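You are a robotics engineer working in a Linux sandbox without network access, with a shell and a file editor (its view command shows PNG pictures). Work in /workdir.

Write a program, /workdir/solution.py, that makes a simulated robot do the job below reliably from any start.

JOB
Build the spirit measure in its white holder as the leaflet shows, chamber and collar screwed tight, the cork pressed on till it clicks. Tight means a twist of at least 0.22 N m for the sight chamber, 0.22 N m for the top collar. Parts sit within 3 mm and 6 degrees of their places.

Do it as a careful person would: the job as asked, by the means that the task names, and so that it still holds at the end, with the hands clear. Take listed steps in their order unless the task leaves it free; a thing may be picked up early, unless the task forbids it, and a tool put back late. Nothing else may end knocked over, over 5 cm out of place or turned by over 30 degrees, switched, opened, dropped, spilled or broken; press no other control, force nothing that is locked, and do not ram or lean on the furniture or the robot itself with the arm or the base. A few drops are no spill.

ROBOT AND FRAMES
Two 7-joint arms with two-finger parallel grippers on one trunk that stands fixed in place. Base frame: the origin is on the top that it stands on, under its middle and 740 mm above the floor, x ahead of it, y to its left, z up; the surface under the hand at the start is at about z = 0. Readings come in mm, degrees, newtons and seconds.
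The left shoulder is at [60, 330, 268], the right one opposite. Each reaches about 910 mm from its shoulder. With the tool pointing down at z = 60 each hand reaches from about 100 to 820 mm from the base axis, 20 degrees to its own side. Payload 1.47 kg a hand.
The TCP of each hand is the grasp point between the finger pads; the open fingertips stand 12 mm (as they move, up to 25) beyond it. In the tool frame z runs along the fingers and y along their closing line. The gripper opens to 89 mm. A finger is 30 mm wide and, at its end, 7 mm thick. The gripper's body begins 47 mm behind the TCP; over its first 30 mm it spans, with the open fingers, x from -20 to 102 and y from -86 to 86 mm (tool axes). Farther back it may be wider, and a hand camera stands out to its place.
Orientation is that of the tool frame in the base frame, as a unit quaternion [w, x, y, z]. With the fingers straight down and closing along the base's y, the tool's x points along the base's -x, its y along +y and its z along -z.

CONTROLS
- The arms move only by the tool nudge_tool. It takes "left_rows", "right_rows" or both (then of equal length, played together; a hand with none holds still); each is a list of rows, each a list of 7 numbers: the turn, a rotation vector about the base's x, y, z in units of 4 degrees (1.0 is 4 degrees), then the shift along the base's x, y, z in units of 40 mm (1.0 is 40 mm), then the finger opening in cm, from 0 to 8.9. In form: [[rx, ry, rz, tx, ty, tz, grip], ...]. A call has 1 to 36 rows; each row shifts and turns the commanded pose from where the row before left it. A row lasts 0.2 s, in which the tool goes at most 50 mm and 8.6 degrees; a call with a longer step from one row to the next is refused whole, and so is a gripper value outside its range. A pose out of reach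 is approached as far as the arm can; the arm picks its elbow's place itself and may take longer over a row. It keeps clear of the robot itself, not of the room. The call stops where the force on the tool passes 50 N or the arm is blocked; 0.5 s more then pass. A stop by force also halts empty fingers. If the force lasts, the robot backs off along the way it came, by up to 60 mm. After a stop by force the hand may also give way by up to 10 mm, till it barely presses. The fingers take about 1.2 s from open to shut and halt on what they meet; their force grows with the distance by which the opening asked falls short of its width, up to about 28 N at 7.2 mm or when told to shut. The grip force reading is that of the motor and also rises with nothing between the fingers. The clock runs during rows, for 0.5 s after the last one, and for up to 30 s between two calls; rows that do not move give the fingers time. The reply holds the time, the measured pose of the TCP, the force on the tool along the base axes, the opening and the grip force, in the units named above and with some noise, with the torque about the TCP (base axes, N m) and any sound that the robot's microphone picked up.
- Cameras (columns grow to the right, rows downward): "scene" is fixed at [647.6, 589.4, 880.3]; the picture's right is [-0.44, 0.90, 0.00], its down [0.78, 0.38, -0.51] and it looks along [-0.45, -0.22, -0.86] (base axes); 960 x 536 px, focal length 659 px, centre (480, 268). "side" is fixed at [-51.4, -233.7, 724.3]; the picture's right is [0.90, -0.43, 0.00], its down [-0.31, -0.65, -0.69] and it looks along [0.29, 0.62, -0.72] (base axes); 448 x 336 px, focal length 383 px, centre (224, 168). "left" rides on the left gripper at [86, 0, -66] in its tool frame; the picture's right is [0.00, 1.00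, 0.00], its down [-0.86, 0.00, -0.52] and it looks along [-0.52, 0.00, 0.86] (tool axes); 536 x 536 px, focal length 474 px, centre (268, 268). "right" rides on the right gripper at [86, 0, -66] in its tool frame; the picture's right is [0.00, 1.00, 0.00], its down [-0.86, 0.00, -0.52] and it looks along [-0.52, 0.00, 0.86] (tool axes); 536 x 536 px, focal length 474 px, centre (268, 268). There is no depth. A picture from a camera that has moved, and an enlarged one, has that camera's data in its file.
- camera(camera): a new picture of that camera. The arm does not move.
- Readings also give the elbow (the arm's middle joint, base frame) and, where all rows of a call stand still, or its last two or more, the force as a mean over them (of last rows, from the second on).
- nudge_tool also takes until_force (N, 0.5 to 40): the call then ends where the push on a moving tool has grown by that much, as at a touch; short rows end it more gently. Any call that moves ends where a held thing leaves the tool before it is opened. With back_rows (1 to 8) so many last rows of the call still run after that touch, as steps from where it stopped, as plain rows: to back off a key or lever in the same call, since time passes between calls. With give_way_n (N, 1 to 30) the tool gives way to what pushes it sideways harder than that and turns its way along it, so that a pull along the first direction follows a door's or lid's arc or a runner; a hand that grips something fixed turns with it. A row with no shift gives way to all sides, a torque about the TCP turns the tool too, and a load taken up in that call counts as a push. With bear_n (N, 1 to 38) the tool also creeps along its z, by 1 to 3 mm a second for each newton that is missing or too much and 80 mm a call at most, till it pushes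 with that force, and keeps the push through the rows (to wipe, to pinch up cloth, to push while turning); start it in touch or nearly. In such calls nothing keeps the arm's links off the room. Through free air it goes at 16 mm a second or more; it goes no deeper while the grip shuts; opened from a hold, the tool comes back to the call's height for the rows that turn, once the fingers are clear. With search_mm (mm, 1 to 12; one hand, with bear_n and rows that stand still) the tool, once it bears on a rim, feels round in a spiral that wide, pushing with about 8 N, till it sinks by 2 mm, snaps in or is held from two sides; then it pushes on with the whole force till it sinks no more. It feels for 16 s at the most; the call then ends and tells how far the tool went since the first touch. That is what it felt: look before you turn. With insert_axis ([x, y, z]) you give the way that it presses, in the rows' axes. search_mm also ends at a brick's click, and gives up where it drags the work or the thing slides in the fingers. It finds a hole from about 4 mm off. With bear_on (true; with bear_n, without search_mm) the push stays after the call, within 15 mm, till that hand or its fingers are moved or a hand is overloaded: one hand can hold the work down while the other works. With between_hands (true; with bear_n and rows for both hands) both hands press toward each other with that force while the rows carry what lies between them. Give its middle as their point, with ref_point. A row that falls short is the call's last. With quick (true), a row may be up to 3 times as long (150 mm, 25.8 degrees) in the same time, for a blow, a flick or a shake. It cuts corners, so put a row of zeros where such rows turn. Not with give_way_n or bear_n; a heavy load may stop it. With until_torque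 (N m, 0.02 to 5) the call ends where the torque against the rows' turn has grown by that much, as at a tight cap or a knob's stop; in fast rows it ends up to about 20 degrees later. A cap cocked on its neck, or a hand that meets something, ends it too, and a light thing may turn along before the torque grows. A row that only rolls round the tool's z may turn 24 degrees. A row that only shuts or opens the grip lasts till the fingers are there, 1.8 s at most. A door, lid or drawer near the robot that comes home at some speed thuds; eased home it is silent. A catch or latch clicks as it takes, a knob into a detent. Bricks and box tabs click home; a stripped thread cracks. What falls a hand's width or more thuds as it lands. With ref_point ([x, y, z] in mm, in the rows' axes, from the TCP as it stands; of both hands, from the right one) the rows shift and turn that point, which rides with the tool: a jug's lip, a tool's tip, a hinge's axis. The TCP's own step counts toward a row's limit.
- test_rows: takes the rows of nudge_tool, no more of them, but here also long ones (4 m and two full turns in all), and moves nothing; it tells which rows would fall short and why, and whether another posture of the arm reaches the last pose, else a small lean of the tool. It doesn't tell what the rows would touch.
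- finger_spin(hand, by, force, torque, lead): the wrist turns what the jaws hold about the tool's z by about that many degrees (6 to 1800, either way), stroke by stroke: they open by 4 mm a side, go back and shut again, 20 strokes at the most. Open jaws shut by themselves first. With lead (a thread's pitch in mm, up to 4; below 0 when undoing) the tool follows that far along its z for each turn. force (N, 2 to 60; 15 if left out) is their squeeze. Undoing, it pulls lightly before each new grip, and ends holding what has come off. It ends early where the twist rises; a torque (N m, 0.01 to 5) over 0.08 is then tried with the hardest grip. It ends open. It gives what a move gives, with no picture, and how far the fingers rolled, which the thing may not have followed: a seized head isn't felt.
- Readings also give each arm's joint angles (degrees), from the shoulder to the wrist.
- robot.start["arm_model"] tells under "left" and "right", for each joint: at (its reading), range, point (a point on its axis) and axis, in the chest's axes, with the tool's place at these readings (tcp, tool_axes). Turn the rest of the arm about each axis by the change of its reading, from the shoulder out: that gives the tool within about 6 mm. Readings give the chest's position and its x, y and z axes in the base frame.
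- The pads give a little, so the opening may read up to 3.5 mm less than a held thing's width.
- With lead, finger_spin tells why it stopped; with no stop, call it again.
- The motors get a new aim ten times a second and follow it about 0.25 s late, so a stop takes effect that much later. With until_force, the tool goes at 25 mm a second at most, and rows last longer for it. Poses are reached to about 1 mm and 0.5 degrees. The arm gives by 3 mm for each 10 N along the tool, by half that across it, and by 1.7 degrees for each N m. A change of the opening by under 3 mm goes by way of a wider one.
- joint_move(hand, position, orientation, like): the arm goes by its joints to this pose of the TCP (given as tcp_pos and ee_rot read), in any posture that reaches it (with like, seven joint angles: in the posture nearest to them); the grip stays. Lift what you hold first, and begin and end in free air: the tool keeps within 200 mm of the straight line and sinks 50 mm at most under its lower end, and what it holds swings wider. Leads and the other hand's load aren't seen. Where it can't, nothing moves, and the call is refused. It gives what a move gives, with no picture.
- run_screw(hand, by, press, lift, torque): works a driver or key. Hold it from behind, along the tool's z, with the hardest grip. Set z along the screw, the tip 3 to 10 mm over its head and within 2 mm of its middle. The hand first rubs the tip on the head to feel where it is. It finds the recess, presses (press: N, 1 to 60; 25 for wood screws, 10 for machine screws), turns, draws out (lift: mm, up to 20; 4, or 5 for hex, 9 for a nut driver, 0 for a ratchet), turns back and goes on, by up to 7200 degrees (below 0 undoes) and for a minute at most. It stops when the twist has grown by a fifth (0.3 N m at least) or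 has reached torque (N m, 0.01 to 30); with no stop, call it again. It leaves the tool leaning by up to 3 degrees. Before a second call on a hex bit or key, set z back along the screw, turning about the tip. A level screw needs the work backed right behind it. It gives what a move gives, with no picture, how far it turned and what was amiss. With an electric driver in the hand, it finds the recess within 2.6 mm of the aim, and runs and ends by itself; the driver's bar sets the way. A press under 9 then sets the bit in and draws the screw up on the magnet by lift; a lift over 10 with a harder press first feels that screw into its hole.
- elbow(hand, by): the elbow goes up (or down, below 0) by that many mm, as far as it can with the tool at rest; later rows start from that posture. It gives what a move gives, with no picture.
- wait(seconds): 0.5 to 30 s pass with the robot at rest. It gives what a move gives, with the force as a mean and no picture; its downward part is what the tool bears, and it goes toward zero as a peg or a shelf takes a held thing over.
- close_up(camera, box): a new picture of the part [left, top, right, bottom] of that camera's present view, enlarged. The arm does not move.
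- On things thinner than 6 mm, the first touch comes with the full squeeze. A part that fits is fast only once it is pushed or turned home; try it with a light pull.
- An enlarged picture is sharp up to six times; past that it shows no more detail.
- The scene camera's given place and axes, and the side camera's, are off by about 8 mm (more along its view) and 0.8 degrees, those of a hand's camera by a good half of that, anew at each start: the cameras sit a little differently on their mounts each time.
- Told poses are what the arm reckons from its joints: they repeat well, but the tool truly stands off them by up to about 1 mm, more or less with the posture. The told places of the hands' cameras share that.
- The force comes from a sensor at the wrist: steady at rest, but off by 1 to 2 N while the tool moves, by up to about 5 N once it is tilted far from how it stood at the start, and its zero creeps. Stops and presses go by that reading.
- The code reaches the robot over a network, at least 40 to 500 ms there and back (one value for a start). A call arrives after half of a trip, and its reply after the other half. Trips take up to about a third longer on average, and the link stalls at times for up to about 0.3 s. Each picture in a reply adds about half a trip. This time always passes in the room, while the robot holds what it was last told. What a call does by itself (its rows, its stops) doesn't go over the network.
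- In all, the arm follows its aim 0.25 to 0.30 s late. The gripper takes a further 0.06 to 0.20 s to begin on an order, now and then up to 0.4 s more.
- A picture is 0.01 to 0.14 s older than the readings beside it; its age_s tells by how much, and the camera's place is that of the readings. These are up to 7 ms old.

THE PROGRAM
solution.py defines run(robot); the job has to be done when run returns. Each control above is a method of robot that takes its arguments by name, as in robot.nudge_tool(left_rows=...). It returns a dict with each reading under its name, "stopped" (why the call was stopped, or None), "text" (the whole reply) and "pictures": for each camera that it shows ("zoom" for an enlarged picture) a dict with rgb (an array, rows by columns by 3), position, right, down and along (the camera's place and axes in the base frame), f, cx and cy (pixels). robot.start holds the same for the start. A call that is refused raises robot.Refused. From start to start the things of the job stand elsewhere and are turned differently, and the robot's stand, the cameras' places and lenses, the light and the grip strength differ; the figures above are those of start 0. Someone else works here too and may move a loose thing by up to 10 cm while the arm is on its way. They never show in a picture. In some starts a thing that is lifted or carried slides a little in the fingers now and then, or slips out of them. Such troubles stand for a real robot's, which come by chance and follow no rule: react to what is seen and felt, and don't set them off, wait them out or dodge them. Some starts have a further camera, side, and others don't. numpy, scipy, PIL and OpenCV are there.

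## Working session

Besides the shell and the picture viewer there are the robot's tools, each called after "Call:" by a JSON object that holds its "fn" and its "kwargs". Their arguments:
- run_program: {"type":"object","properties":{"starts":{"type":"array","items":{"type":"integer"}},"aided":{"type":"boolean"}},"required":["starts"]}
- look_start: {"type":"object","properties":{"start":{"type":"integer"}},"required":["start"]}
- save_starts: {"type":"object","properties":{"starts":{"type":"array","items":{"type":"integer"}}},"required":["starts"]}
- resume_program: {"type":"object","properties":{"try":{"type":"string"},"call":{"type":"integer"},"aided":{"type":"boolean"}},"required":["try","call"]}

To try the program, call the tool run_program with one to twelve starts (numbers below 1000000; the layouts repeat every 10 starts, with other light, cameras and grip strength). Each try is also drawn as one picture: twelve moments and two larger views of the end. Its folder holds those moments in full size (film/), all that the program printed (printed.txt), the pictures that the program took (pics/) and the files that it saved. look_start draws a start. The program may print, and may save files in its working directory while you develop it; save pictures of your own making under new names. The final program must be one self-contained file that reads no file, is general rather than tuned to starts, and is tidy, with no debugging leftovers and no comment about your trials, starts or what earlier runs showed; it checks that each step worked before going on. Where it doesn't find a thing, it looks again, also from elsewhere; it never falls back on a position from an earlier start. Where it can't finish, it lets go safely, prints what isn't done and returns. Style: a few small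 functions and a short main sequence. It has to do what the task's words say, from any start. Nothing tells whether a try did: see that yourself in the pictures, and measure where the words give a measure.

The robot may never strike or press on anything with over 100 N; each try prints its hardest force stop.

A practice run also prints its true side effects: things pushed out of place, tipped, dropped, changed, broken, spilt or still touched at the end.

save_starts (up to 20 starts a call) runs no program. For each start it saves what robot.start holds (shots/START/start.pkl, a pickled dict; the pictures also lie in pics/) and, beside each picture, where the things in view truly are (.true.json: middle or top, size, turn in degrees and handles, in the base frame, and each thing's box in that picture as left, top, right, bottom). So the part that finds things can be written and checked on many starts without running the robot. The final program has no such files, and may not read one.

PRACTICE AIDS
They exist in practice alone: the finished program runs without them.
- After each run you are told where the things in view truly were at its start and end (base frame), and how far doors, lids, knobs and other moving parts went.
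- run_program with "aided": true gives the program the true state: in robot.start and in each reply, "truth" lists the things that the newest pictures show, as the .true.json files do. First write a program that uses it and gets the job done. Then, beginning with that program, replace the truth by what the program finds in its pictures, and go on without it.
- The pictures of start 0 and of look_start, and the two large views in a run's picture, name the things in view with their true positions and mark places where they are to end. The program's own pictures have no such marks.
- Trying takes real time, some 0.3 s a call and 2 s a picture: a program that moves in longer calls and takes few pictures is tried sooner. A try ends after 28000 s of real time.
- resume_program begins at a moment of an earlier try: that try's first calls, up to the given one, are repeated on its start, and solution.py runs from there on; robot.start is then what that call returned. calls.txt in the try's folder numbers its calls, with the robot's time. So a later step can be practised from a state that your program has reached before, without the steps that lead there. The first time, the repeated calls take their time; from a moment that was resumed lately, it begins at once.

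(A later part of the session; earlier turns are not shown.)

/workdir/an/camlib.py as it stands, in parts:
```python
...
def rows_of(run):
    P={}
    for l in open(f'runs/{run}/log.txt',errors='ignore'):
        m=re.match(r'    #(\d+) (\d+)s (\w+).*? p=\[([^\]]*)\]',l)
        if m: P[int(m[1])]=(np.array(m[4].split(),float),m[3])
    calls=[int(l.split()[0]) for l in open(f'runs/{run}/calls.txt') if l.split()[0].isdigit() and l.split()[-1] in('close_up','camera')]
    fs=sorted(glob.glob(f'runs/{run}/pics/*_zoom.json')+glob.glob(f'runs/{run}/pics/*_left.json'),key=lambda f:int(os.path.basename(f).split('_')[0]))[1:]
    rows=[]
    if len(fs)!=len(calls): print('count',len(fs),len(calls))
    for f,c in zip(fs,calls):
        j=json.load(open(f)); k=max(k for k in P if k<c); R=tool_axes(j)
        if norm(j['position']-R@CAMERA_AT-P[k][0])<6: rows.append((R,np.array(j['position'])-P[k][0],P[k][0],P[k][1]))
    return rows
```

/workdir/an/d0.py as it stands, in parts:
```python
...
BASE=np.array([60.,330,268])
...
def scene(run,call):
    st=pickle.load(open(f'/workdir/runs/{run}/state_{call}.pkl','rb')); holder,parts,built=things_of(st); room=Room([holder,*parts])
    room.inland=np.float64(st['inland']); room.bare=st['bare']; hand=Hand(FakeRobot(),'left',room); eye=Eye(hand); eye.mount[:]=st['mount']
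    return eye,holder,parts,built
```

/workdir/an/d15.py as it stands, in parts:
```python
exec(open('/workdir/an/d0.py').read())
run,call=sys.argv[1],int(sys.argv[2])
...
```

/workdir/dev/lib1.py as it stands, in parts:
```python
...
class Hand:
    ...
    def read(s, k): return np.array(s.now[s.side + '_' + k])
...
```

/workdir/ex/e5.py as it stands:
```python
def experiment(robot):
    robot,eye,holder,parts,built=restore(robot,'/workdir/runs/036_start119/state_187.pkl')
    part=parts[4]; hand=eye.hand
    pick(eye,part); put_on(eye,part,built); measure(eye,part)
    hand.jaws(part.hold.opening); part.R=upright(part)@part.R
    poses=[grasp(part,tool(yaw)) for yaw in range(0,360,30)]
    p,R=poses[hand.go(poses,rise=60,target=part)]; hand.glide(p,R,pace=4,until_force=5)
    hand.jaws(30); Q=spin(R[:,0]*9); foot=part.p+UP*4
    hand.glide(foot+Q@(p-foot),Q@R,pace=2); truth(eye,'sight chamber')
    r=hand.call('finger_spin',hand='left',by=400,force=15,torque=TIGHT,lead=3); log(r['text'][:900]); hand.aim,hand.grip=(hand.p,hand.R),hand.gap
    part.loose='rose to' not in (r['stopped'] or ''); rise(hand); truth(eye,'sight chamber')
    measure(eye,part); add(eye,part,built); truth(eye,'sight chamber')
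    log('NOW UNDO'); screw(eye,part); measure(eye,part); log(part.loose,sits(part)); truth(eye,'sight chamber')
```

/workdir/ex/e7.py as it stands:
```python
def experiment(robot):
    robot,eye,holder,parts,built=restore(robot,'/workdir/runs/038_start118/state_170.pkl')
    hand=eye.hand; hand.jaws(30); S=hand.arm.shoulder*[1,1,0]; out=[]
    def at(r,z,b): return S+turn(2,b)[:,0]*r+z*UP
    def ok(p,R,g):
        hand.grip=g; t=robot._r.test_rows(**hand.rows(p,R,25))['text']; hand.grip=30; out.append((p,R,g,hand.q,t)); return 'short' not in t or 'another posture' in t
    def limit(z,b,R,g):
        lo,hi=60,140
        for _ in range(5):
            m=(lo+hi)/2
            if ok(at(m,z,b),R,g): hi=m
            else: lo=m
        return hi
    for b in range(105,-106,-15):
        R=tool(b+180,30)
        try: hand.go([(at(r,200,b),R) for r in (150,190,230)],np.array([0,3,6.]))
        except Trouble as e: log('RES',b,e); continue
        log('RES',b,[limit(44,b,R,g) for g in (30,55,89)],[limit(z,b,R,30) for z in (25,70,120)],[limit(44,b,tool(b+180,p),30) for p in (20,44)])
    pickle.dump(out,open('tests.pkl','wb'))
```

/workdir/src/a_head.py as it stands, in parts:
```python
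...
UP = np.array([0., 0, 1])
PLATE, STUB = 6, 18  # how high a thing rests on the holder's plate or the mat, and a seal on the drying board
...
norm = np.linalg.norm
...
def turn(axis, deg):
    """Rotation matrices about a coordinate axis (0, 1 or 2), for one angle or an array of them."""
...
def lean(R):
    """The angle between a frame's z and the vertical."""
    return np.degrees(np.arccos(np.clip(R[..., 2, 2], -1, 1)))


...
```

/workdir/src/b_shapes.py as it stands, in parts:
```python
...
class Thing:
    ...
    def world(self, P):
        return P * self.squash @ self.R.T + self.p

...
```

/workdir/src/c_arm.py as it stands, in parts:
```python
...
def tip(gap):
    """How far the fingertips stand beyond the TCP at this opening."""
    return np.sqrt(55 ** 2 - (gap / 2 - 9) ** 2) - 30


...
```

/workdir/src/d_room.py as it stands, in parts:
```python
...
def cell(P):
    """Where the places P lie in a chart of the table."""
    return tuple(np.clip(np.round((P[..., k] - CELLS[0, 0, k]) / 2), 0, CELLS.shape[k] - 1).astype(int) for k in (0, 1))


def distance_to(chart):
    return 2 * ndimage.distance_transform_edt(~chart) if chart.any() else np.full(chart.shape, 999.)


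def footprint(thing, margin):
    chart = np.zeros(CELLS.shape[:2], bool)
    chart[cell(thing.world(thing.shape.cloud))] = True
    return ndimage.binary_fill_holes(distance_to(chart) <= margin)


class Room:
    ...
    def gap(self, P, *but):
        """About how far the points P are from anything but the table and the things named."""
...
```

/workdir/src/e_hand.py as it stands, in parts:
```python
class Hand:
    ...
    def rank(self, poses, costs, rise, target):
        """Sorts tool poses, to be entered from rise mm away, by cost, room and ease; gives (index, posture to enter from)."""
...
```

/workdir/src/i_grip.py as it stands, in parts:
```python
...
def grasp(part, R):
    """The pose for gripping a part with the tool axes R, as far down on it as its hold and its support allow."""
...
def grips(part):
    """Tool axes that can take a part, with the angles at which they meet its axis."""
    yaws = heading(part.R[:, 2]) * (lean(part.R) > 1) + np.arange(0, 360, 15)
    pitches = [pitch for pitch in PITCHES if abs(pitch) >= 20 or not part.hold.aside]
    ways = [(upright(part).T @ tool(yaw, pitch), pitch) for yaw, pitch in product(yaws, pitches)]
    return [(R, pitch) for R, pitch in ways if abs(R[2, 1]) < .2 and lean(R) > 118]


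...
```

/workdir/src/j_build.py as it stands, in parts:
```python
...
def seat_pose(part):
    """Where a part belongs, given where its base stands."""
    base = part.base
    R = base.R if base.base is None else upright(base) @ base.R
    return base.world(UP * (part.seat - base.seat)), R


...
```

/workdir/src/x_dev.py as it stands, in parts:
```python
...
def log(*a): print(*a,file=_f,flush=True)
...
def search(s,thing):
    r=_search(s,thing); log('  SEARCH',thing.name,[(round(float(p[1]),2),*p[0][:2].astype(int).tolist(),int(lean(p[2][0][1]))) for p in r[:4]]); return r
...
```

Call:
{"fn": "resume_program", "kwargs": {"try": "038_start30", "call": 156, "aided": true}}

```text
start 30: the program ran to its end; ended at 511 s after 121 calls; force stops 0; side effects: none; picture: runs/042_start30/film.png
truly, at the start (base frame, mm): valve body middle [121.0, 202.0, 30.0], turned -70.0 degrees; valve spring middle [196.0, 595.0, 13.0], turned -118.0 degrees; plunger middle [147.0, 558.0, 25.0], turned 119.0 degrees; chamber seal middle [318.0, 580.0, 21.0], turned -3.0 degrees; chamber seal middle [314.0, 500.0, 21.0], turned -3.0 degrees; size ring middle [389.0, 370.0, 6.0], turned -146.0 degrees; sight chamber middle [221.0, 296.0, 34.0], turned -58.0 degrees; top collar middle [97.0, 79.0, 27.0], turned 56.0 degrees; bottle cork middle [216.0, 356.0, 13.0], turned -73.0 degrees; shaker mat middle [255.0, -15.0, 3.0], turned -90.0 degrees; linen organiser middle [152.0, 860.0, 18.0], turned -180.0 degrees; small shaker middle [250.0, -203.0, 68.0], turned -90.0 degrees; measure leaflet middle [611.0, 313.0, 133.0], turned -89.0 degrees; shaker leaflet middle [559.0, -230.0, 133.0], turned -90.0 degrees; divider middle [380.0, 695.0, 34.0],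 turned 180.0 degrees
truly, at the end (base frame, mm): valve body middle [312.0, 350.0, 36.0], turned -90.0 degrees; valve spring middle [196.0, 595.0, 13.0], turned -118.0 degrees; plunger middle [147.0, 558.0, 25.0], turned 119.0 degrees; chamber seal middle [318.0, 580.0, 21.0], turned -3.0 degrees; chamber seal middle [314.0, 500.0, 21.0], turned -3.0 degrees; size ring middle [389.0, 370.0, 6.0], turned -146.0 degrees; sight chamber middle [308.0, 193.0, 34.0], turned -64.0 degrees; top collar middle [97.0, 79.0, 27.0], turned 56.0 degrees; bottle cork middle [216.0, 356.0, 13.0], turned -73.0 degrees; drying board middle [356.0, 537.0, 16.0], turned -93.0 degrees; measure leaflet middle [611.0, 313.0, 133.0], turned -89.0 degrees; grip block middle [335.0, -430.0, 61.0], turned -90.0 degrees; divider middle [380.0, 695.0, 34.0], turned 180.0 degrees; mixing ball middle [335.0, -508.0, 26.0], turned 0.0 degrees; divider rest middle [380.0, 695.0, 10.0], turned 180.0 degrees; shaker mat middle [255.0, -15.0, 3.0], turned -90.0 degrees
Setback: the valve body is no longer where it was
```

```bash
cd /workdir; grep -avE "test_rows|^    #" runs/042_start30/log.txt | sed -E 's/\[[0-9.,]{20,}\]//' | cut -c1-170 | head -60
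```

```text
ADD valve body call 0 t=0 real=171
TAKE valve body call 0 t=0 real=171
PICK sight chamber call 5 t=312 real=177
  FIT pick sight chamber v1 m=0.63 p=[213.9 302.    0.1] d=[-0.1  0.3  0.1] lean=0.0 yaw=0 ERR=[0.9 0.  0.1] tilt=0
  FIT check_grip sight chamber v2 m=0.65 p=[231.9 301.9  81.8] d=[ 0. -0. -0.] lean=0.1 yaw=0 ERR=[-0.2 -0.  -0.2] tilt=0
SET_DOWN  call 13 t=323 real=189
  FIT check_grip sight chamber v3 m=0.68 p=[321.4 188.5  48.7] d=[ 0. -0. -0.] lean=0.2 yaw=-15 ERR=[ 0.4 -0.7 -0.3] tilt=0
TAKE valve body call 22 t=336 real=207
PICK valve body call 27 t=343 real=211
  FIT pick valve body v4 m=0.26 p=[256.8 312.4  14.1] d=[-2.4  2.7 -0.4] lean=81.7 yaw=14 ERR=[ 8.8 -8.  -0.3] tilt=76
  TROUBLE in pick: the valve body is no longer where it was
  TROUBLE in take: the valve body is no longer where it was
  TROUBLE in add: the valve body is no longer where it was
LET_GO  call 29 t=345 real=213
LOCATE holder call 30 t=347 real=214
REVIEW valve body call 57 t=378 real=246
  FIT seen_on_measure valve body v5 m=0.24 p=[308.  350.2  14.3] d=[2.2 0.3 8.3] lean=3.9 yaw=1 ERR=[74.  55.9 19.5] tilt=76
  SEARCH lower seal [(0.56, 316, 500, 0), (0.56, 320, 580, 0), (0.06, 294, 484, 19), (0.05, 300, 600, 19)]
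  SEARCH upper seal [(0.56, 316, 500, 0), (0.06, 302, 600, 19), (0.06, 294, 484, 19), (0.02, 344, 482, 19)]
  SEARCH size ring [(0.4, 392, 368, 0), (0.07, 96, 78, 19), (0.04, 308, 190, 19), (-0.0, 376, 380, 19)]
  SEARCH cork [(0.35, 216, 356, 0), (0.28, 290, 478, 95), (0.26, 400, 494, 0), (0.25, 298, 602, 95)]
  SEARCH plunger [(0.49, 148, 558, 0), (0.27, 434, 522, 90), (0.25, 436, 542, 90), (0.24, 378, 458, 90)]
  SEARCH valve body [(0.23, 310, 194, 0), (0.23, 240, 292, 76), (0.2, 304, 298, 0), (0.2, 270, 318, 0)]
  FIT inspect valve body v7 m=0.31 p=[253.2 315.1  10.9] d=[-3.6  2.8 -3.3] lean=78.1 yaw=-133 ERR=[  3.1  -6.5 -14.1] tilt=76
  FIT inspect valve body v9 m=0.26 p=[309.6 193.2   4.6] d=[-0.4 -0.8  4.6] lean=2.2 yaw=71 ERR=[ 71.9 -94.5   9.8] tilt=76
  FIT inspect valve body v11 m=0.66 p=[255.  314.8  10. ] d=[ 1.2 -1.1 -1.4] lean=76.2 yaw=96 ERR=[-0.5 -0.5 -1.8] tilt=76
  SEARCH top collar [(0.5, 96, 78, 0), (0.17, 248, -238, 0), (0.17, 308, 192, 0), (0.15, -14, 652, 90)]
  SEARCH sight chamber [(0.41, 308, 192, 0), (0.19, 282, 348, 0), (0.19, 326, 328, 0), (0.19, 282, 368, 0)]
  SEARCH spring [(0.33, 196, 594, 0), (0.2, 262, 292, 90), (0.19, 74, 70, 0), (0.18, 118, 76, 0)]
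ADD valve body call 76 t=432 real=333
TAKE valve body call 76 t=432 real=333
PICK valve body call 80 t=456 real=350
  FIT pick valve body v13 m=0.62 p=[255.5 314.3  10.8] d=[ 0.5 -0.5 -0.6] lean=76.2 yaw=96 ERR=[ 0. -1. -1.] tilt=76
  FIT check_grip valve body v14 m=0.66 p=[237.1 287.4  86.4] d=[ 0. -0. -0.] lean=76.5 yaw=97 ERR=[ 0.4 -0.8 -1.5] tilt=76
SET_DOWN  call 88 t=467 real=364
  FIT check_grip valve body v15 m=0.69 p=[407.9 235.   49. ] d=[0. 0. 0.] lean=0.4 yaw=-8 ERR=[-0.6 -0.1 -0.1] tilt=0
TAKE valve body call 99 t=482 real=380
PICK valve body call 101 t=486 real=383
  FIT pick valve body v16 m=0.64 p=[401.  237.7   0.1] d=[ 0.7 -0.2 -0. ] lean=0.2 yaw=-8 ERR=[ 0.4 -0.1  0.1] tilt=0
  FIT check_grip valve body v17 m=0.68 p=[400.9 237.7  84.3] d=[-0.  0. -0.] lean=0.3 yaw=-8 ERR=[ 0.3 -0.1  0.3] tilt=0
PUT_ON valve body call 109 t=497 real=392
  FIT check_grip valve body v18 m=0.70 p=[306.2 349.3  48.7] d=[-0.  0.  0.] lean=0.2 yaw=-0 ERR=[ 0.5 -0.6 -0.3] tilt=0
  FIT check_grip valve body v19 m=0.68 p=[306.4 349.7  26.6] d=[ 0. -0. -0.] lean=0.2 yaw=0 ERR=[ 0.7 -0.2  0.6] tilt=0
  FIT sight_base holder v20 m=0.70 p=[305.7 349.7   0.2] d=[-0.1 -0.2  0.2] lean=0.4 yaw=0 
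  LOWER valve body [ 0.  -0.8] [ 0.5 -0.5] 0.3
  FIT measure valve body v21 m=0.65 p=[305.7 349.4   6.3] d=[ 0.  -0.3  0.3] lean=0.3 yaw=0 ERR=[ 0.3 -0.6  0.3] tilt=0
END t=511 real=408 calls=121
```

```bash
cd /workdir; cat an/s0.py | head -20; for r in runs/03[0-8]_start*; do echo -n "$(basename $r):$(grep -am1 '^ADD' $r/log.txt | awk '{print $5}') "; done; cat > an/mc.py <<'E'
exec(open('/workdir/an/d0.py').read())
rng=np.random.default_rng(int(sys.argv[1])); N=int(sys.argv[2])
def first(run): return int(re.search(r'^ADD valve body call (\d+)',open(f'runs/{run}/log.txt',errors='ignore').read(),re.M)[1])
RUNS=['036_start110','038_start121','038_start122','038_start123','035_start114','035_start115','036_start116','036_start117','038_start118','036_start119']
def robot_ok(p,R,gap):
    P=p+np.array([[0,gap/2+5,tip(gap)-4],[0,-gap/2-5,tip(gap)-4]])@R.T-BASE
    return norm(P[:,:2]*[.85,1],axis=1).min()>(85 if p[2]>35 else 76)
def ways_for(eye,part):
    hand=eye.hand; holds=[h for h in part.holds if h.low>-2 or part.floor>STUB-2]
    if part.shape.height>20 and lean(part.R)<45: holds.append(replace(holds[0],low=max(0,holds[0].low-15),edge=-1))
    for k,h in enumerate(holds):
        part.hold=h; hand.gap=h.opening; ways=grips(part); poses=[grasp(part,R) for R,_ in ways]
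        if not poses: continue
        keep=[i for i,(p,R) in enumerate(poses) if robot_ok(p+6*R[:,2],R,h.opening)]
        if len(keep)>60:
            keep=list(rng.permutation(keep))
            if hand.rank([poses[i] for i in keep[:40]],np.zeros(40),85,part): return True
        if keep and hand.rank([poses[i] for i in keep],np.zeros(len(keep)),85,part): return True
    return False
tot={}; bad=[]
for run in RUNS:
    call=first(run)
    for it in range(N):
        eye,holder,parts,built=scene(run,call); room=eye.hand.room
        k=rng.integers(9); part=parts[k]
        if any(t.p is None for t in parts): break
        for t in parts[:k]: t.p,t.R=seat_pose(t)
        built=parts[:k]; p0=part.p*[1,1,0]; mode='drop' if rng.random()<.7 else 'move'
        for _ in range(200):
            if mode=='move': spot=p0+turn(2,rng.uniform(0,360))[:,0]*rng.uniform(40,100); tilt,roll=0,0
            else:
                s=min(1,rng.uniform(0,1.3)); spot=p0*(1-s)+holder.p*s+np.r_[rng.normal(0,35,2),0]
                rests=[r for r in part.rests if r[0]>45]; tilt,roll=rests[rng.integers(len(rests))] if rests else (0,0)
            part.R=turn(2,rng.uniform(0,360))@turn(1,tilt)@turn(2,roll); part.p=np.zeros(3); part.p=spot-part.middle*[1,1,0]-UP*part.floor
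            P=part.world(part.shape.cloud)
            if room.gap(P,part).min()>0.5 and norm((P-BASE)[:,:2],axis=1).min()>(85 if mode=='move' else 66): break
        else: continue
        room.inland=np.minimum(room.inland,distance_to(footprint(part,10))-distance_to(~footprint(part,10)))
        res='ok' if ways_for(eye,part) else 'stuck'
        if res=='stuck':
            for o in parts[k+1:]:
                if norm(o.middle-part.middle)<130: o.p=None
            if ways_for(eye,part): res='room'
        tot.setdefault((mode,part.name),[]).append(res)
        if res=='stuck':
            d=part.middle-holder.p; print(run,mode,part.name,'rel holder',d[:2].round(),'base',norm((part.middle-BASE)[:2]).round(),'axis',part.R[:,2].round(2),'hill',room.inland[cell(part.middle+30*turn(2,np.arange(0,360,30))[...,0])].max().round(),flush=True)
for key,v in sorted(tot.items()): print(key,len(v),'room',v.count('room'),'stuck',v.count('stuck'))
E
(OMP_NUM_THREADS=1 timeout 550 python3 an/mc.py 1 25 > /tmp/mc1.txt 2>&1 &  OMP_NUM_THREADS=1 timeout 550 python3 an/mc.py 2 25 > /tmp/mc2.txt 2>&1; wait); cat /tmp/mc1.txt /tmp/mc2.txt
```

```text
import pickle,glob,sys,time
exec(''.join(open(f).read() for f in sorted(glob.glob('/workdir/src/[a-j]_*.py'))))
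np.set_printoptions(precision=2,suppress=True,linewidth=200)
NAMES={'valve body':'valve body','spring':'valve spring','plunger':'plunger','lower seal':'chamber seal','upper seal':'chamber seal','sight chamber':'sight chamber','top collar':'top collar','size ring':'size ring','cork':'bottle cork'}
class FH:
    def __init__(s,gap): s.gap=gap
    def stands(s,p,R): s.p,s.R=p,R
def load(s):
    D=pickle.load(open(f'/workdir/runs/018_start{s}/survey.pkl','rb')); mount=np.zeros(6)
    views=[View(d[0],FH(d[2]),mount) for d in D]; T={}
    for d in D:
        for t in d[1]: T[(t['name'],tuple(t['centre']))]=t
    return views,list(T.values())
030_start3:110 030_start4:86 030_start5:87 030_start6:96 030_start7:104 030_start8:85 030_start9:89 031_start100:86 031_start101:86 031_start102:91 031_start103:122 031_start106:85 031_start107:87 032_start104:84 032_start105:86 032_start107:158 032_start108:86 032_start109:91 032_start113:84 033_start104: 034_start104:0 035_start104:84 035_start110:89 035_start111:144 035_start112:89 035_start114:86 035_start115:86 036_start110:89 036_start112:89 036_start116:87 036_start117:90 036_start118:111 036_start119:88 037_start119:32 038_start118:88 038_start120:108 038_start121:89 038_start122:92 038_start123:90 038_start30:88 036_start110 drop plunger rel holder [-27.  59.] base 232.0 axis [ 0.92 -0.39  0.  ] hill -24.0
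036_start110 drop valve body rel holder [-160.  -58.] base 94.0 axis [ 0.21  0.95 -0.22] hill 2.0
038_start121 drop plunger rel holder [54. 43.] base 341.0 axis [0.44 0.9  0.  ] hill -36.0
038_start121 drop plunger rel holder [53. 52.] base 345.0 axis [ 0.62 -0.78  0.  ] hill -35.0
038_start122 drop top collar rel holder [-61. -69.] base 184.0 axis [-0.98  0.17  0.  ] hill -40.0
038_start123 drop plunger rel holder [ 50. 154.] base 295.0 axis [ 0.35 -0.94  0.  ] hill 12.0
038_start123 drop cork rel holder [-80.  67.] base 176.0 axis [ 0.21 -0.97 -0.09] hill -31.0
038_start123 drop cork rel holder [-34.  67.] base 220.0 axis [-0.78  0.62 -0.09] hill -15.0
035_start114 drop spring rel holder [-56.  29.] base 191.0 axis [-0.52  0.85  0.  ] hill -31.0
035_start114 drop cork rel holder [-85.  11.] base 163.0 axis [ 0.82  0.56 -0.09] hill -2.0
036_start117 drop size ring rel holder [-63. -17.] base 189.0 axis [0. 0. 1.] hill -56.0
036_start117 drop spring rel holder [-48. -54.] base 198.0 axis [-0.39  0.92  0.  ] hill -15.0
036_start117 drop plunger rel holder [ 53. -27.] base 302.0 axis [-0.14 -0.99  0.  ] hill -59.0
('drop', 'cork') 12 room 0 stuck 3
('drop', 'lower seal') 19 room 0 stuck 0
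('drop', 'plunger') 22 room 1 stuck 5
('drop', 'sight chamber') 15 room 0 stuck 0
('drop', 'size ring') 15 room 0 stuck 1
('drop', 'spring') 24 room 1 stuck 2
('drop', 'top collar') 27 room 0 stuck 1
('drop', 'upper seal') 14 room 0 stuck 0
('drop', 'valve body') 27 room 1 stuck 1
('move', 'cork') 11 room 0 stuck 0
('move', 'lower seal') 7 room 1 stuck 0
('move', 'plunger') 5 room 0 stuck 0
('move', 'sight chamber') 11 room 0 stuck 0
('move', 'size ring') 9 room 0 stuck 0
('move', 'spring') 12 room 0 stuck 0
('move', 'top collar') 5 room 0 stuck 0
('move', 'upper seal') 8 room 0 stuck 0
('move', 'valve body') 7 room 0 stuck 0
038_start123 drop cork rel holder [-56.  -9.] base 235.0 axis [-0.17 -0.98 -0.09] hill -87.0
038_start123 drop plunger rel holder [-15.  76.] base 236.0 axis [0.96 0.28 0.  ] hill -8.0
035_start114 drop cork rel holder [-51.   7.] base 197.0 axis [ 0.12 -0.99 -0.09] hill -35.0
035_start114 drop plunger rel holder [53. 36.] base 300.0 axis [-0.28  0.96  0.  ] hill -16.0
036_start116 drop plunger rel holder [-55.  35.] base 218.0 axis [-0.19 -0.98  0.  ] hill -24.0
036_start117 drop spring rel holder [-63.   4.] base 197.0 axis [0.96 0.28 0.  ] hill -72.0
038_start118 drop plunger rel holder [-67.  28.] base 231.0 axis [-0.79 -0.62  0.  ] hill -43.0
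038_start118 drop plunger rel holder [-52.  52.] base 258.0 axis [0.52 0.86 0.  ] hill -16.0
036_start119 drop top collar rel holder [-52.  31.] base 217.0 axis [ 0.28  0.88 -0.37] hill -43.0
036_start119 drop plunger rel holder [-49.  46.] base 227.0 axis [0.11 0.99 0.  ] hill -40.0
('drop', 'cork') 16 room 0 stuck 2
('drop', 'lower seal') 22 room 0 stuck 0
('drop', 'plunger') 26 room 2 stuck 6
('drop', 'sight chamber') 16 room 0 stuck 0
('drop', 'size ring') 24 room 0 stuck 0
('drop', 'spring') 17 room 1 stuck 1
('drop', 'top collar') 16 room 0 stuck 1
('drop', 'upper seal') 13 room 0 stuck 0
('drop', 'valve body') 17 room 0 stuck 0
('move', 'cork') 6 room 0 stuck 0
('move', 'lower seal') 11 room 1 stuck 0
('move', 'plunger') 6 room 0 stuck 0
('move', 'sight chamber') 6 room 0 stuck 0
('move', 'size ring') 9 room 0 stuck 0
('move', 'spring') 9 room 0 stuck 0
('move', 'top collar') 12 room 0 stuck 0
('move', 'upper seal') 12 room 0 stuck 0
('move', 'valve body') 12 room 0 stuck 0grep: runs/033_start104/log.txt: No such file or directory
```

```bash
cd /workdir && wc -l src/*.py && cat tools/mk.sh && cat src/i_grip.py
```

```text
   63 src/a_head.py
  163 src/b_shapes.py
   99 src/c_arm.py
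   48 src/d_room.py
  129 src/e_hand.py
  152 src/f_eye.py
  159 src/g_find.py
   93 src/h_look.py
  160 src/i_grip.py
  226 src/j_build.py
   93 src/x_dev.py
   15 src/y_resume.py
 1400 total
#!/bin/bash
# mk.sh [extra files]: development build; mk.sh final: the clean program
cd /workdir
if [ "$1" = final ]; then cat src/[a-j]_*.py > solution.py; else cat src/[a-j]_*.py src/x_dev.py "$@" > solution.py; fi
python3 -m py_compile solution.py && python3 -m pyflakes solution.py 2>/dev/null | head
# ---------------------------------------------------------------- taking and putting

PITCHES = 0, 10, 20, 30, 44, 75, 90, 103, 116, 130, -10, -20, -30, -44, -58, -75, -90, -103, -116, -130


def grasp(part, R):
    """The pose for gripping a part with the tool axes R, as far down on it as its hold and its support allow."""
    hold, axis = part.hold, part.R[:, 2]
    z = tip(hold.width)
    corners = np.array([[11, 0, z - 4], [-11, 0, z - 4]]) @ R.T
    p = part.p - R @ [9 * hold.edge * np.clip(-3 * R[2, 0], -1, 1), hold.aside, z - 10]
    start = hold.low if lean(part.R) < 45 else max(0, (hold.low + hold.high) / 2 - 20)
    p = p + axis * (start + 5.5 - ((p + corners - part.p) @ axis).min())
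    return p + UP * max(0, max(part.floor + min(start, 0) + 5.5, 4.3) - (p + corners)[:, 2].min()), R


def grips(part):
    """Tool axes that can take a part, with the angles at which they meet its axis."""
    yaws = heading(part.R[:, 2]) * (lean(part.R) > 1) + np.arange(0, 360, 15)
    pitches = [pitch for pitch in PITCHES if abs(pitch) >= 20 or not part.hold.aside]
    ways = [(upright(part).T @ tool(yaw, pitch), pitch) for yaw, pitch in product(yaws, pitches)]
    return [(R, pitch) for R, pitch in ways if abs(R[2, 1]) < .2 and lean(R) > 118]


def check_grip(eye, part, view=None):
    """Measures how the part sits in the fingers."""
    hand, view = eye.hand, view or eye.close(part.middle, part.shape.size + 16)
    if part.fixing == 'rubber' and not part.hold.aside:
        axis = part.R[:, 2]
        across = unit(np.cross(hand.R[:, 1], axis))
        part.R, part.squash[1] = np.c_[across, np.cross(axis, across), axis], hand.gap / 38.9
    elif hand.gap < hand.grip + 1:
        raise Trouble(f'the {part.name} is not in the fingers')
    pose, tried = (part.p, part.R), []
    for spread in ([1.2, .4, 1.5, .5, 3, 0], [4, .5, 6, 1, 14, 0]):
        part.p, part.R = pose
        fit([part], [view], spread, axes=hand.R)
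        tried.append((fit([part], [view], freedom(part, .3, .3, .5), axes=part.R), part.p, part.R))
        if tried[0][0] > SURE:
            break
    match, part.p, part.R = max(tried, key=lambda entry: entry[0])
    if match < LIKELY:
        part.p, part.R = pose
        raise Trouble(f'the {part.name} is not seen in the fingers')


def over(part, p, R):
    """The pose on the way into a grasp from which the camera takes a last look."""
    return p + retreat(R) / retreat(R)[2] * (part.top + 28 - p[2]), R


def approach(eye, part):
    """Chooses a hold and goes over the part; gives the tool's axes and their angle to the part's, if there is a way."""
    hand, holds = eye.hand, [hold for hold in part.holds if hold.low > -2 or part.floor > STUB - 2]
    if part.shape.height > 20 and lean(part.R) < 45:
        holds.append(replace(holds[0], low=max(0, holds[0].low - 15), edge=-1))
    for hold in holds:
        part.hold = hold
        hand.jaws(hold.opening)
        ways = grips(part)
        poses = [grasp(part, R) for R, _ in ways]
        costs = eye.blocked(part, [over(part, *pose) for pose in poses])
        costs += [abs(pitch) / 10 + 9 * (abs(pitch) > 30) + 9 * (abs(pitch) > 60) for _, pitch in ways]
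        if not part.base.base:
            Q = part.base.R @ part.R.T
            costs += [hand.arm.effort(part.base.p + Q @ (p - part.p) + 20 * UP, Q @ R) for p, R in poses]
        with suppress(NoWay):
            return ways[hand.go(poses, costs, 85, part)]


def pick(eye, part, R):
    """Takes a last look at a part from over it, and grips and lifts it with the tool axes R."""
    hand = eye.hand
    hand.glide(*over(part, *grasp(part, R)), 5, until_force=5)
    view = eye.close(part.middle, part.shape.size + 18)
    if fit([part], [view], [1.5, 1.5, .4, 0, 0, 2], hand.room.known(part)) < LIKELY:
        raise Trouble(f'the {part.name} is no longer where it was')
    p, _ = grasp(part, R)
    hand.glide(over(part, p, R)[0] - 4 * retreat(R), R)
    if not hand.glide(p, R, 3, until_force=4) and norm(hand.p - p) > 3:
        raise Trouble(f'something is in the way of the fingers at the {part.name}')
    hand.jaws(part.hold.width - part.hold.squeeze)
    part.p, hand.held = part.p + R[:, 1] * (part.hold.aside - (part.p - hand.p) @ R[:, 1]), part
    hand.glide(hand.aim[0] + UP * (14 if part.floor < 30 else 60), pace=4)
    rise(hand, 70 if part.floor < 45 else 20)
    check_grip(eye, part)


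def take(eye, part, built):
    """Takes a part up or, if it is hemmed in, its nearest loose neighbour; tells whether it is held fit for building in."""
    def distance(thing):
        return norm(thing.middle - part.middle)
    for thing in sorted(eye.hand.room.known(*built), key=distance):
        way = thing.base and distance(thing) < 130 and approach(eye, thing)
        if way:
            ready = thing is part and lean(part.R) < 45 and abs(way[1]) <= 30 and part.hold.edge > 0
            pick(eye, thing, way[0])
            return ready
    raise Trouble(f'the {part.name} cannot be reached')


def onto(hand, foot, yaw=0):
    """The tool pose that has the held part upright with its foot there, turned by yaw."""
    Q = turn(2, yaw) @ upright(hand.held)
    return foot + Q @ (hand.p - hand.held.p), Q @ hand.R


def lower(hand, z, force=4):
    """Lowers the held part till it is down at the height z or meets something."""
    for slack, pace in ((14, 4), (0, 1)):
        drop = hand.held.floor - z - slack
        if drop > 1 and not hand.glide(hand.aim[0] - UP * drop, pace=pace, until_force=force):
            break


def rise(hand, by=75):
    hand.glide(hand.aim[0] + retreat(hand.R) * by, pace=15)


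def release(hand):
    """Opens the fingers and draws them off the part."""
    part, hand.held = hand.held, None
    part.squash[1] = 1
    hand.jaws(part.hold.opening)
    rise(hand)


def free_spot(hand):
    """A bare place on the table, with room around it and easy to reach."""
    taken = np.any([~hand.room.bare] + [footprint(thing, 4) for thing in hand.room.known(hand.held)], 0)
    reach = norm(CELLS - hand.arm.shoulder * [1, 1, 0], axis=2)
    ease = np.minimum(distance_to(taken), 80) - np.maximum(0, np.abs(reach - 310) - 60) - np.maximum(0, 220 - norm(CELLS, axis=2))
    return CELLS[np.unravel_index((ease - norm(CELLS - hand.held.p, axis=2) / 40).argmax(), ease.shape)]


def resting(hand, spot, Q):
    """The tool pose that has the held part, turned by Q, resting with its middle over the spot."""
    part = hand.held
    lowest = ((part.world(part.shape.rims) - hand.p) @ Q[2]).min()
    return spot - np.r_[Q[:2] @ (part.middle - hand.p), lowest], Q @ hand.R


def set_down(eye):
    """Puts the held part on a free spot: upright if the grip allows, else lying so that the next grip will."""
    hand, part, spot = eye.hand, eye.hand.held, free_spot(eye.hand)
    yaws, Q, costs = np.arange(0, 360, 15), upright(part), 0
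    standing = lean(Q @ hand.R) > 116
    if not standing:
        Q = max(turn(1, 90) @ turn(2, np.array([90, 270]) - heading(Q @ hand.R[:, 1])) @ Q, key=lambda Q: lean(Q @ hand.R))
        later = [(spot + turn(2, yaw) @ [16, 0, 28], tool(yaw, -46)) for yaw in yaws]
        costs = 12 * short(hand.clearance(later, part), 14) + [hand.arm.effort(*pose) for pose in later]
    hand.go([resting(hand, spot, turn(2, yaw) @ Q) for yaw in yaws], costs, 50, part)
    with suppress(Trouble):
        check_grip(eye, part)
    hand.glide(*resting(hand, spot + UP * 24, upright(part) if standing else np.eye(3)), pace=8, until_force=3)
    lower(hand, -10, 3)
    release(hand)
    part.p = part.p - UP * part.floor
```

```bash
cd /workdir && cat src/j_build.py && cat an/mc.py
```

```text
# ---------------------------------------------------------------- building

def seat_pose(part):
    """Where a part belongs, given where its base stands."""
    base = part.base
    R = base.R if base.base is None else upright(base) @ base.R
    return base.world(UP * (part.seat - base.seat)), R


def mouth_of(part):
    """Where a part first meets its base."""
    return part.base.world(UP * part.base.shape.height)


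def sits(part, beside=2.5, above=1.8, tilt=5):
    """Whether a part is so near its seat."""
    off = part.p - seat_pose(part)[0]
    return norm(off[:2]) < beside and -1.8 < off[2] < above and lean(part.R) < tilt


def perches(part):
    """The poses in which a part may sit on the measure: home, just set on, or a ring hanging askew."""
    p, R = seat_pose(part)
    askew = [(mouth_of(part) + Q @ [1, 0, -6.5], Q @ turn(1, 30)) for Q in turn(2, np.arange(0, 360, 60))]
    return [(p, R), (p + 9 * UP, R)] + (askew if part.shape.height < 12 else [])


def seen_on_measure(eye, part, views):
    """Finds how a part sits on the measure; if it is not there, its place is unknown."""
    others = eye.hand.room.known(part)
    match = best_fit(part, perches(part), views, others, freedom(part, 2, 4, 8))
    pale = part.fixing == 'rubber' and max(view.redness(part, others) for view in views) < .45
    if match < SURE or pale or not sits(part, 15, 45, 60):
        part.p = None
    return part.p is not None


def measure(eye, part):
    """Checks how a part has come to sit on the measure; from further sides if one picture leaves doubt."""
    part.p, part.R = seat_pose(part)[0] + UP * 9 * (part.loose and part.fixing == 'thread'), upright(part) @ part.R
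    view, pose = eye.close(part.middle, part.shape.size + 30), (part.p, part.R)
    if best_fit(part, [pose], [view], eye.hand.room.known(part), freedom(part, .8, 1.5, 2)) < SURE or not sits(part, 2.5, 11, 2):
        part.p, part.R = pose
        if not seen_on_measure(eye, part, look_round(eye, part, (200, 200))):
            raise Trouble(f'the {part.name} is not seen on the measure')


def sight_base(eye, part, view, built):
    """Fits what the part goes onto, along with what is fast on that."""
    base, loose = part.base, [thing for thing in built if thing.name in ('spring', 'plunger')]
    group = [base] if base in loose or not built else [thing for thing in built if thing not in loose]
    poses = [(thing.p, thing.R) for thing in group]
    if fit(group, [view], [.8, .8, .3, .3, .3, .5], eye.hand.room.known(*group)) < LIKELY - .07:
        raise Trouble(f'the {base.name} is not as it was left')
    for thing, (p, _) in zip(group, poses):
        thing.p = np.r_[thing.p[:2], thing.seat]


def line_up(eye, part, built, height):
    """Brings the held part just over this height above its base, by a picture that shows both."""
    hand = eye.hand
    for look in (True, False):
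        yaw = 0 if built else heading(part.base.R[:, 0]) - heading(part.R[:, 0])
        hand.glide(*onto(hand, np.r_[mouth_of(part)[:2], height + (8 if look else 4)], yaw), pace=4, until_force=4)
        if look:
            view = eye.close((part.middle + mouth_of(part)) / 2, part.shape.size + 28 + part.p[2] - mouth_of(part)[2])
            check_grip(eye, part, view)
            sight_base(eye, part, view, built)


def ease_down(eye, part):
    """Lowers a seal over its spigot. Where its rim catches it tips, and is then shifted towards its high side."""
    hand, mouth = eye.hand, mouth_of(part)
    for z in (mouth[2] - 3, mouth[2] - 5.5, part.seat + 6):
        hand.glide(*onto(hand, np.r_[mouth[:2], z]), pace=1)
        try:
            check_grip(eye, part)
        except Trouble:
            return
        if lean(part.R) > 3:
            mouth = mouth - unit(part.R[:, 2] * [1, 1, 0]) * min(lean(part.R) / 10, .8)


def insert(eye, part, built):
    """Lowers a rigid part till it rests in or on its base."""
    for _ in range(3):
        line_up(eye, part, built, mouth_of(part)[2])
        lower(eye.hand, part.seat - 2, 9 if part.fixing == 'click' else 4)
        if part.p[2] < (mouth_of(part)[2] - 1.5 if part.fixing == 'thread' else part.seat + 5):
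            return
    raise Trouble(f'the {part.name} does not go onto the {part.base.name}')


def put_on(eye, part, built):
    """Carries the held part to the measure, sets it on and lets it go."""
    hand, top = eye.hand, max(thing.top for thing in [part.base, *built])
    yaws = range(0, 360, 15) if built else [heading(part.base.R[:, 0]) - heading(part.R[:, 0])]
    room = hand.clearance([onto(hand, seat_pose(part)[0], yaw) for yaw in yaws], part, part.base, *built)
    hand.go([onto(hand, np.r_[part.base.p[:2], top + 8], yaw) for yaw in yaws], np.where(room > 0, 8 * short(room, 14), np.inf), 22, part)
    check_grip(eye, part)
    hand.heard = ''
    if part.hold.aside:
        line_up(eye, part, built, top - 3)
    elif part.fixing == 'rubber':
        line_up(eye, part, built, mouth_of(part)[2])
        ease_down(eye, part)
    else:
        insert(eye, part, built)
    release(hand)


def screw(eye, part):
    """Turns a part that has been set on till it is tight; one that went tight short of its seat is first undone."""
    hand = eye.hand
    hand.jaws(part.hold.opening)
    part.R = upright(part) @ part.R
    poses = [grasp(part, tool(yaw)) for yaw in range(0, 360, 30)]
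    if not hand.glide(*poses[hand.go(poses, rise=60, target=part)], pace=4, until_force=5):
        raise Trouble(f'something is in the way of the fingers at the {part.name}')
    if not part.loose:
        hand.call('finger_spin', hand=hand.side, by=-1080, force=25, torque=2 * TIGHT, lead=-3)
    for _ in range(4):
        stop = hand.call('finger_spin', hand=hand.side, by=1260, force=15, torque=TIGHT, lead=3)['stopped'] or ''
        hand.aim, hand.grip, part.loose = (hand.p, hand.R), hand.gap, 'rose to the torque' not in stop
        if stop:
            break
    rise(hand)


def press(eye, part):
    """Pushes a part home with the fingertips, one of them on its highest side."""
    hand = eye.hand
    hand.jaws(2 * part.shape.outline[:, 0].min() + (.4 if part.fixing == 'rubber' else -6))
    home = seat_pose(part)[0] + UP * (part.shape.height + tip(hand.gap))
    yaws = heading(part.R[:, 2]) + np.arange(90, 450, 180 if lean(part.R) > 4 else 30)
    hand.go([(home + UP * 34, tool(yaw)) for yaw in yaws], rise=30, target=part)
    hand.glide(home + UP * (part.top - part.seat - part.shape.height + 4), pace=4, until_force=4)
    hand.glide(home - UP * 5, pace=1, until_force=14)
    rise(hand)


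def add(eye, part, built):
    """Brings one part home from wherever it is, step by step as the pictures show it."""
    for _ in range(9):
        if sits(part) and not part.loose:
            return
        if part.fixing == 'thread' and sits(part, 3, 11, 6):
            screw(eye, part)
        elif part.fixing in ('rubber', 'click') and sits(part, 3, 11, 12):
            press(eye, part)
        elif take(eye, part, built):
            put_on(eye, part, built)
        else:
            set_down(eye)
            continue
        if part.fixing == 'click' and 'snap' in eye.hand.heard:
            part.loose = False
        measure(eye, part)
    raise Trouble(f'the {part.name} does not go home')


def review(eye, part, built):
    """After a setback: sees whether the part has got onto the measure, and whether the loose parts on top are still there."""
    pose, (part.p, part.R) = (part.p, part.R), seat_pose(part)
    views = look_round(eye, part, (260, 260), 150)
    if not seen_on_measure(eye, part, views) and pose[0] is not None and pose[0][2] < 40:
        part.p, part.R = pose
    for thing in built[::-1]:
        covered = any(other.base is thing or other.fixing == 'thread' and other.seat >= thing.seat - 6 for other in built)
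        if not covered and not (seen_on_measure(eye, thing, views) and sits(thing, 4, 5, 12)):
            built.remove(thing)


def locate(eye, holder, parts, built):
    """Looks the table over, and finds the holder and the parts that are not built in."""
    room, due = eye.hand.room, next(part for part in parts if part not in built)
    eye.hand.jaws(89)
    survey = Survey(overviews(eye, 12 * (eye.hand.whim % 3 == 2)), eye.hand.arm.shoulder)
    room.chart(survey.bare | survey.mat)
    if holder.p is None:
        find_holder(eye, holder, survey)
    else:
        review(eye, due, built)
    survey.learn(holder, *built)
    for part in sorted(set(parts) - set(built), key=lambda part: (-abs(part.tint[1]) - part.shape.size / 1000, part.seat)):
        if part.p is None or part.floor < 40:
            find_part(eye, part, survey, part is not due)
        if part.p is not None:
            survey.learn(part)
    room.bare = survey.bare
    room.chart(survey.bare | survey.mat)


def let_go(eye):
    """Puts down whatever the hand still holds, and lifts the hand clear."""
    hand, part = eye.hand, eye.hand.held
    with suppress(Trouble):
        rise(hand, 40)
        if part:
            if hand.gap < hand.grip + 1.5:
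                check_grip(eye, part)
            set_down(eye)
    if hand.held:
        hand.held, part.p, part.squash[1] = None, None, 1


def run(robot):
    holder, built = make_holder(), []
    parts = make_parts(holder)
    room = Room([holder, *parts])
    eye = Eye(Hand(robot, 'left', room))
    with suppress(Trouble):
        Hand(robot, 'right', room).go([(np.array([330., -520, 400]), tool(yaw)) for yaw in (90, 120, 150, 180)])
    for eye.hand.whim in range(12):
        try:
            locate(eye, holder, parts, built)
            for part in (part for part in parts if part not in built):
                if part.p is None:
                    raise Trouble(f'the {part.name} was not found')
                add(eye, part, built)
                built.append(part)
            return rise(eye.hand, 60)
        except Trouble as why:
            print('Setback:', why)
            let_go(eye)
    print('Not done:', ', '.join(part.name for part in parts if part not in built))
exec(open('/workdir/an/d0.py').read())
rng=np.random.default_rng(int(sys.argv[1])); N=int(sys.argv[2])
def first(run): return int(re.search(r'^ADD valve body call (\d+)',open(f'runs/{run}/log.txt',errors='ignore').read(),re.M)[1])
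RUNS=['036_start110','038_start121','038_start122','038_start123','035_start114','035_start115','036_start116','036_start117','038_start118','036_start119']
def robot_ok(p,R,gap):
    P=p+np.array([[0,gap/2+5,tip(gap)-4],[0,-gap/2-5,tip(gap)-4]])@R.T-BASE
    return norm(P[:,:2]*[.85,1],axis=1).min()>(85 if p[2]>35 else 76)
def ways_for(eye,part):
    hand=eye.hand; holds=[h for h in part.holds if h.low>-2 or part.floor>STUB-2]
    if part.shape.height>20 and lean(part.R)<45: holds.append(replace(holds[0],low=max(0,holds[0].low-15),edge=-1))
    for k,h in enumerate(holds):
        part.hold=h; hand.gap=h.opening; ways=grips(part); poses=[grasp(part,R) for R,_ in ways]
        if not poses: continue
        keep=[i for i,(p,R) in enumerate(poses) if robot_ok(p+6*R[:,2],R,h.opening)]
        if len(keep)>60:
            keep=list(rng.permutation(keep))
            if hand.rank([poses[i] for i in keep[:40]],np.zeros(40),85,part): return True
        if keep and hand.rank([poses[i] for i in keep],np.zeros(len(keep)),85,part): return True
    return False
tot={}; bad=[]
for run in RUNS:
    call=first(run)
    for it in range(N):
        eye,holder,parts,built=scene(run,call); room=eye.hand.room
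        k=rng.integers(9); part=parts[k]
        if any(t.p is None for t in parts): break
        for t in parts[:k]: t.p,t.R=seat_pose(t)
        built=parts[:k]; p0=part.p*[1,1,0]; mode='drop' if rng.random()<.7 else 'move'
        for _ in range(200):
            if mode=='move': spot=p0+turn(2,rng.uniform(0,360))[:,0]*rng.uniform(40,100); tilt,roll=0,0
            else:
                s=min(1,rng.uniform(0,1.3)); spot=p0*(1-s)+holder.p*s+np.r_[rng.normal(0,35,2),0]
                rests=[r for r in part.rests if r[0]>45]; tilt,roll=rests[rng.integers(len(rests))] if rests else (0,0)
            part.R=turn(2,rng.uniform(0,360))@turn(1,tilt)@turn(2,roll); part.p=np.zeros(3); part.p=spot-part.middle*[1,1,0]-UP*part.floor
            P=part.world(part.shape.cloud)
            if room.gap(P,part).min()>0.5 and norm((P-BASE)[:,:2],axis=1).min()>(85 if mode=='move' else 66): break
        else: continue
        room.inland=np.minimum(room.inland,distance_to(footprint(part,10))-distance_to(~footprint(part,10)))
        res='ok' if ways_for(eye,part) else 'stuck'
        if res=='stuck':
            for o in parts[k+1:]:
                if norm(o.middle-part.middle)<130: o.p=None
            if ways_for(eye,part): res='room'
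        tot.setdefault((mode,part.name),[]).append(res)
        if res=='stuck':
            d=part.middle-holder.p; print(run,mode,part.name,'rel holder',d[:2].round(),'base',norm((part.middle-BASE)[:2]).round(),'axis',part.R[:,2].round(2),'hill',room.inland[cell(part.middle+30*turn(2,np.arange(0,360,30))[...,0])].max().round(),flush=True)
for key,v in sorted(tot.items()): print(key,len(v),'room',v.count('room'),'stuck',v.count('stuck'))
```

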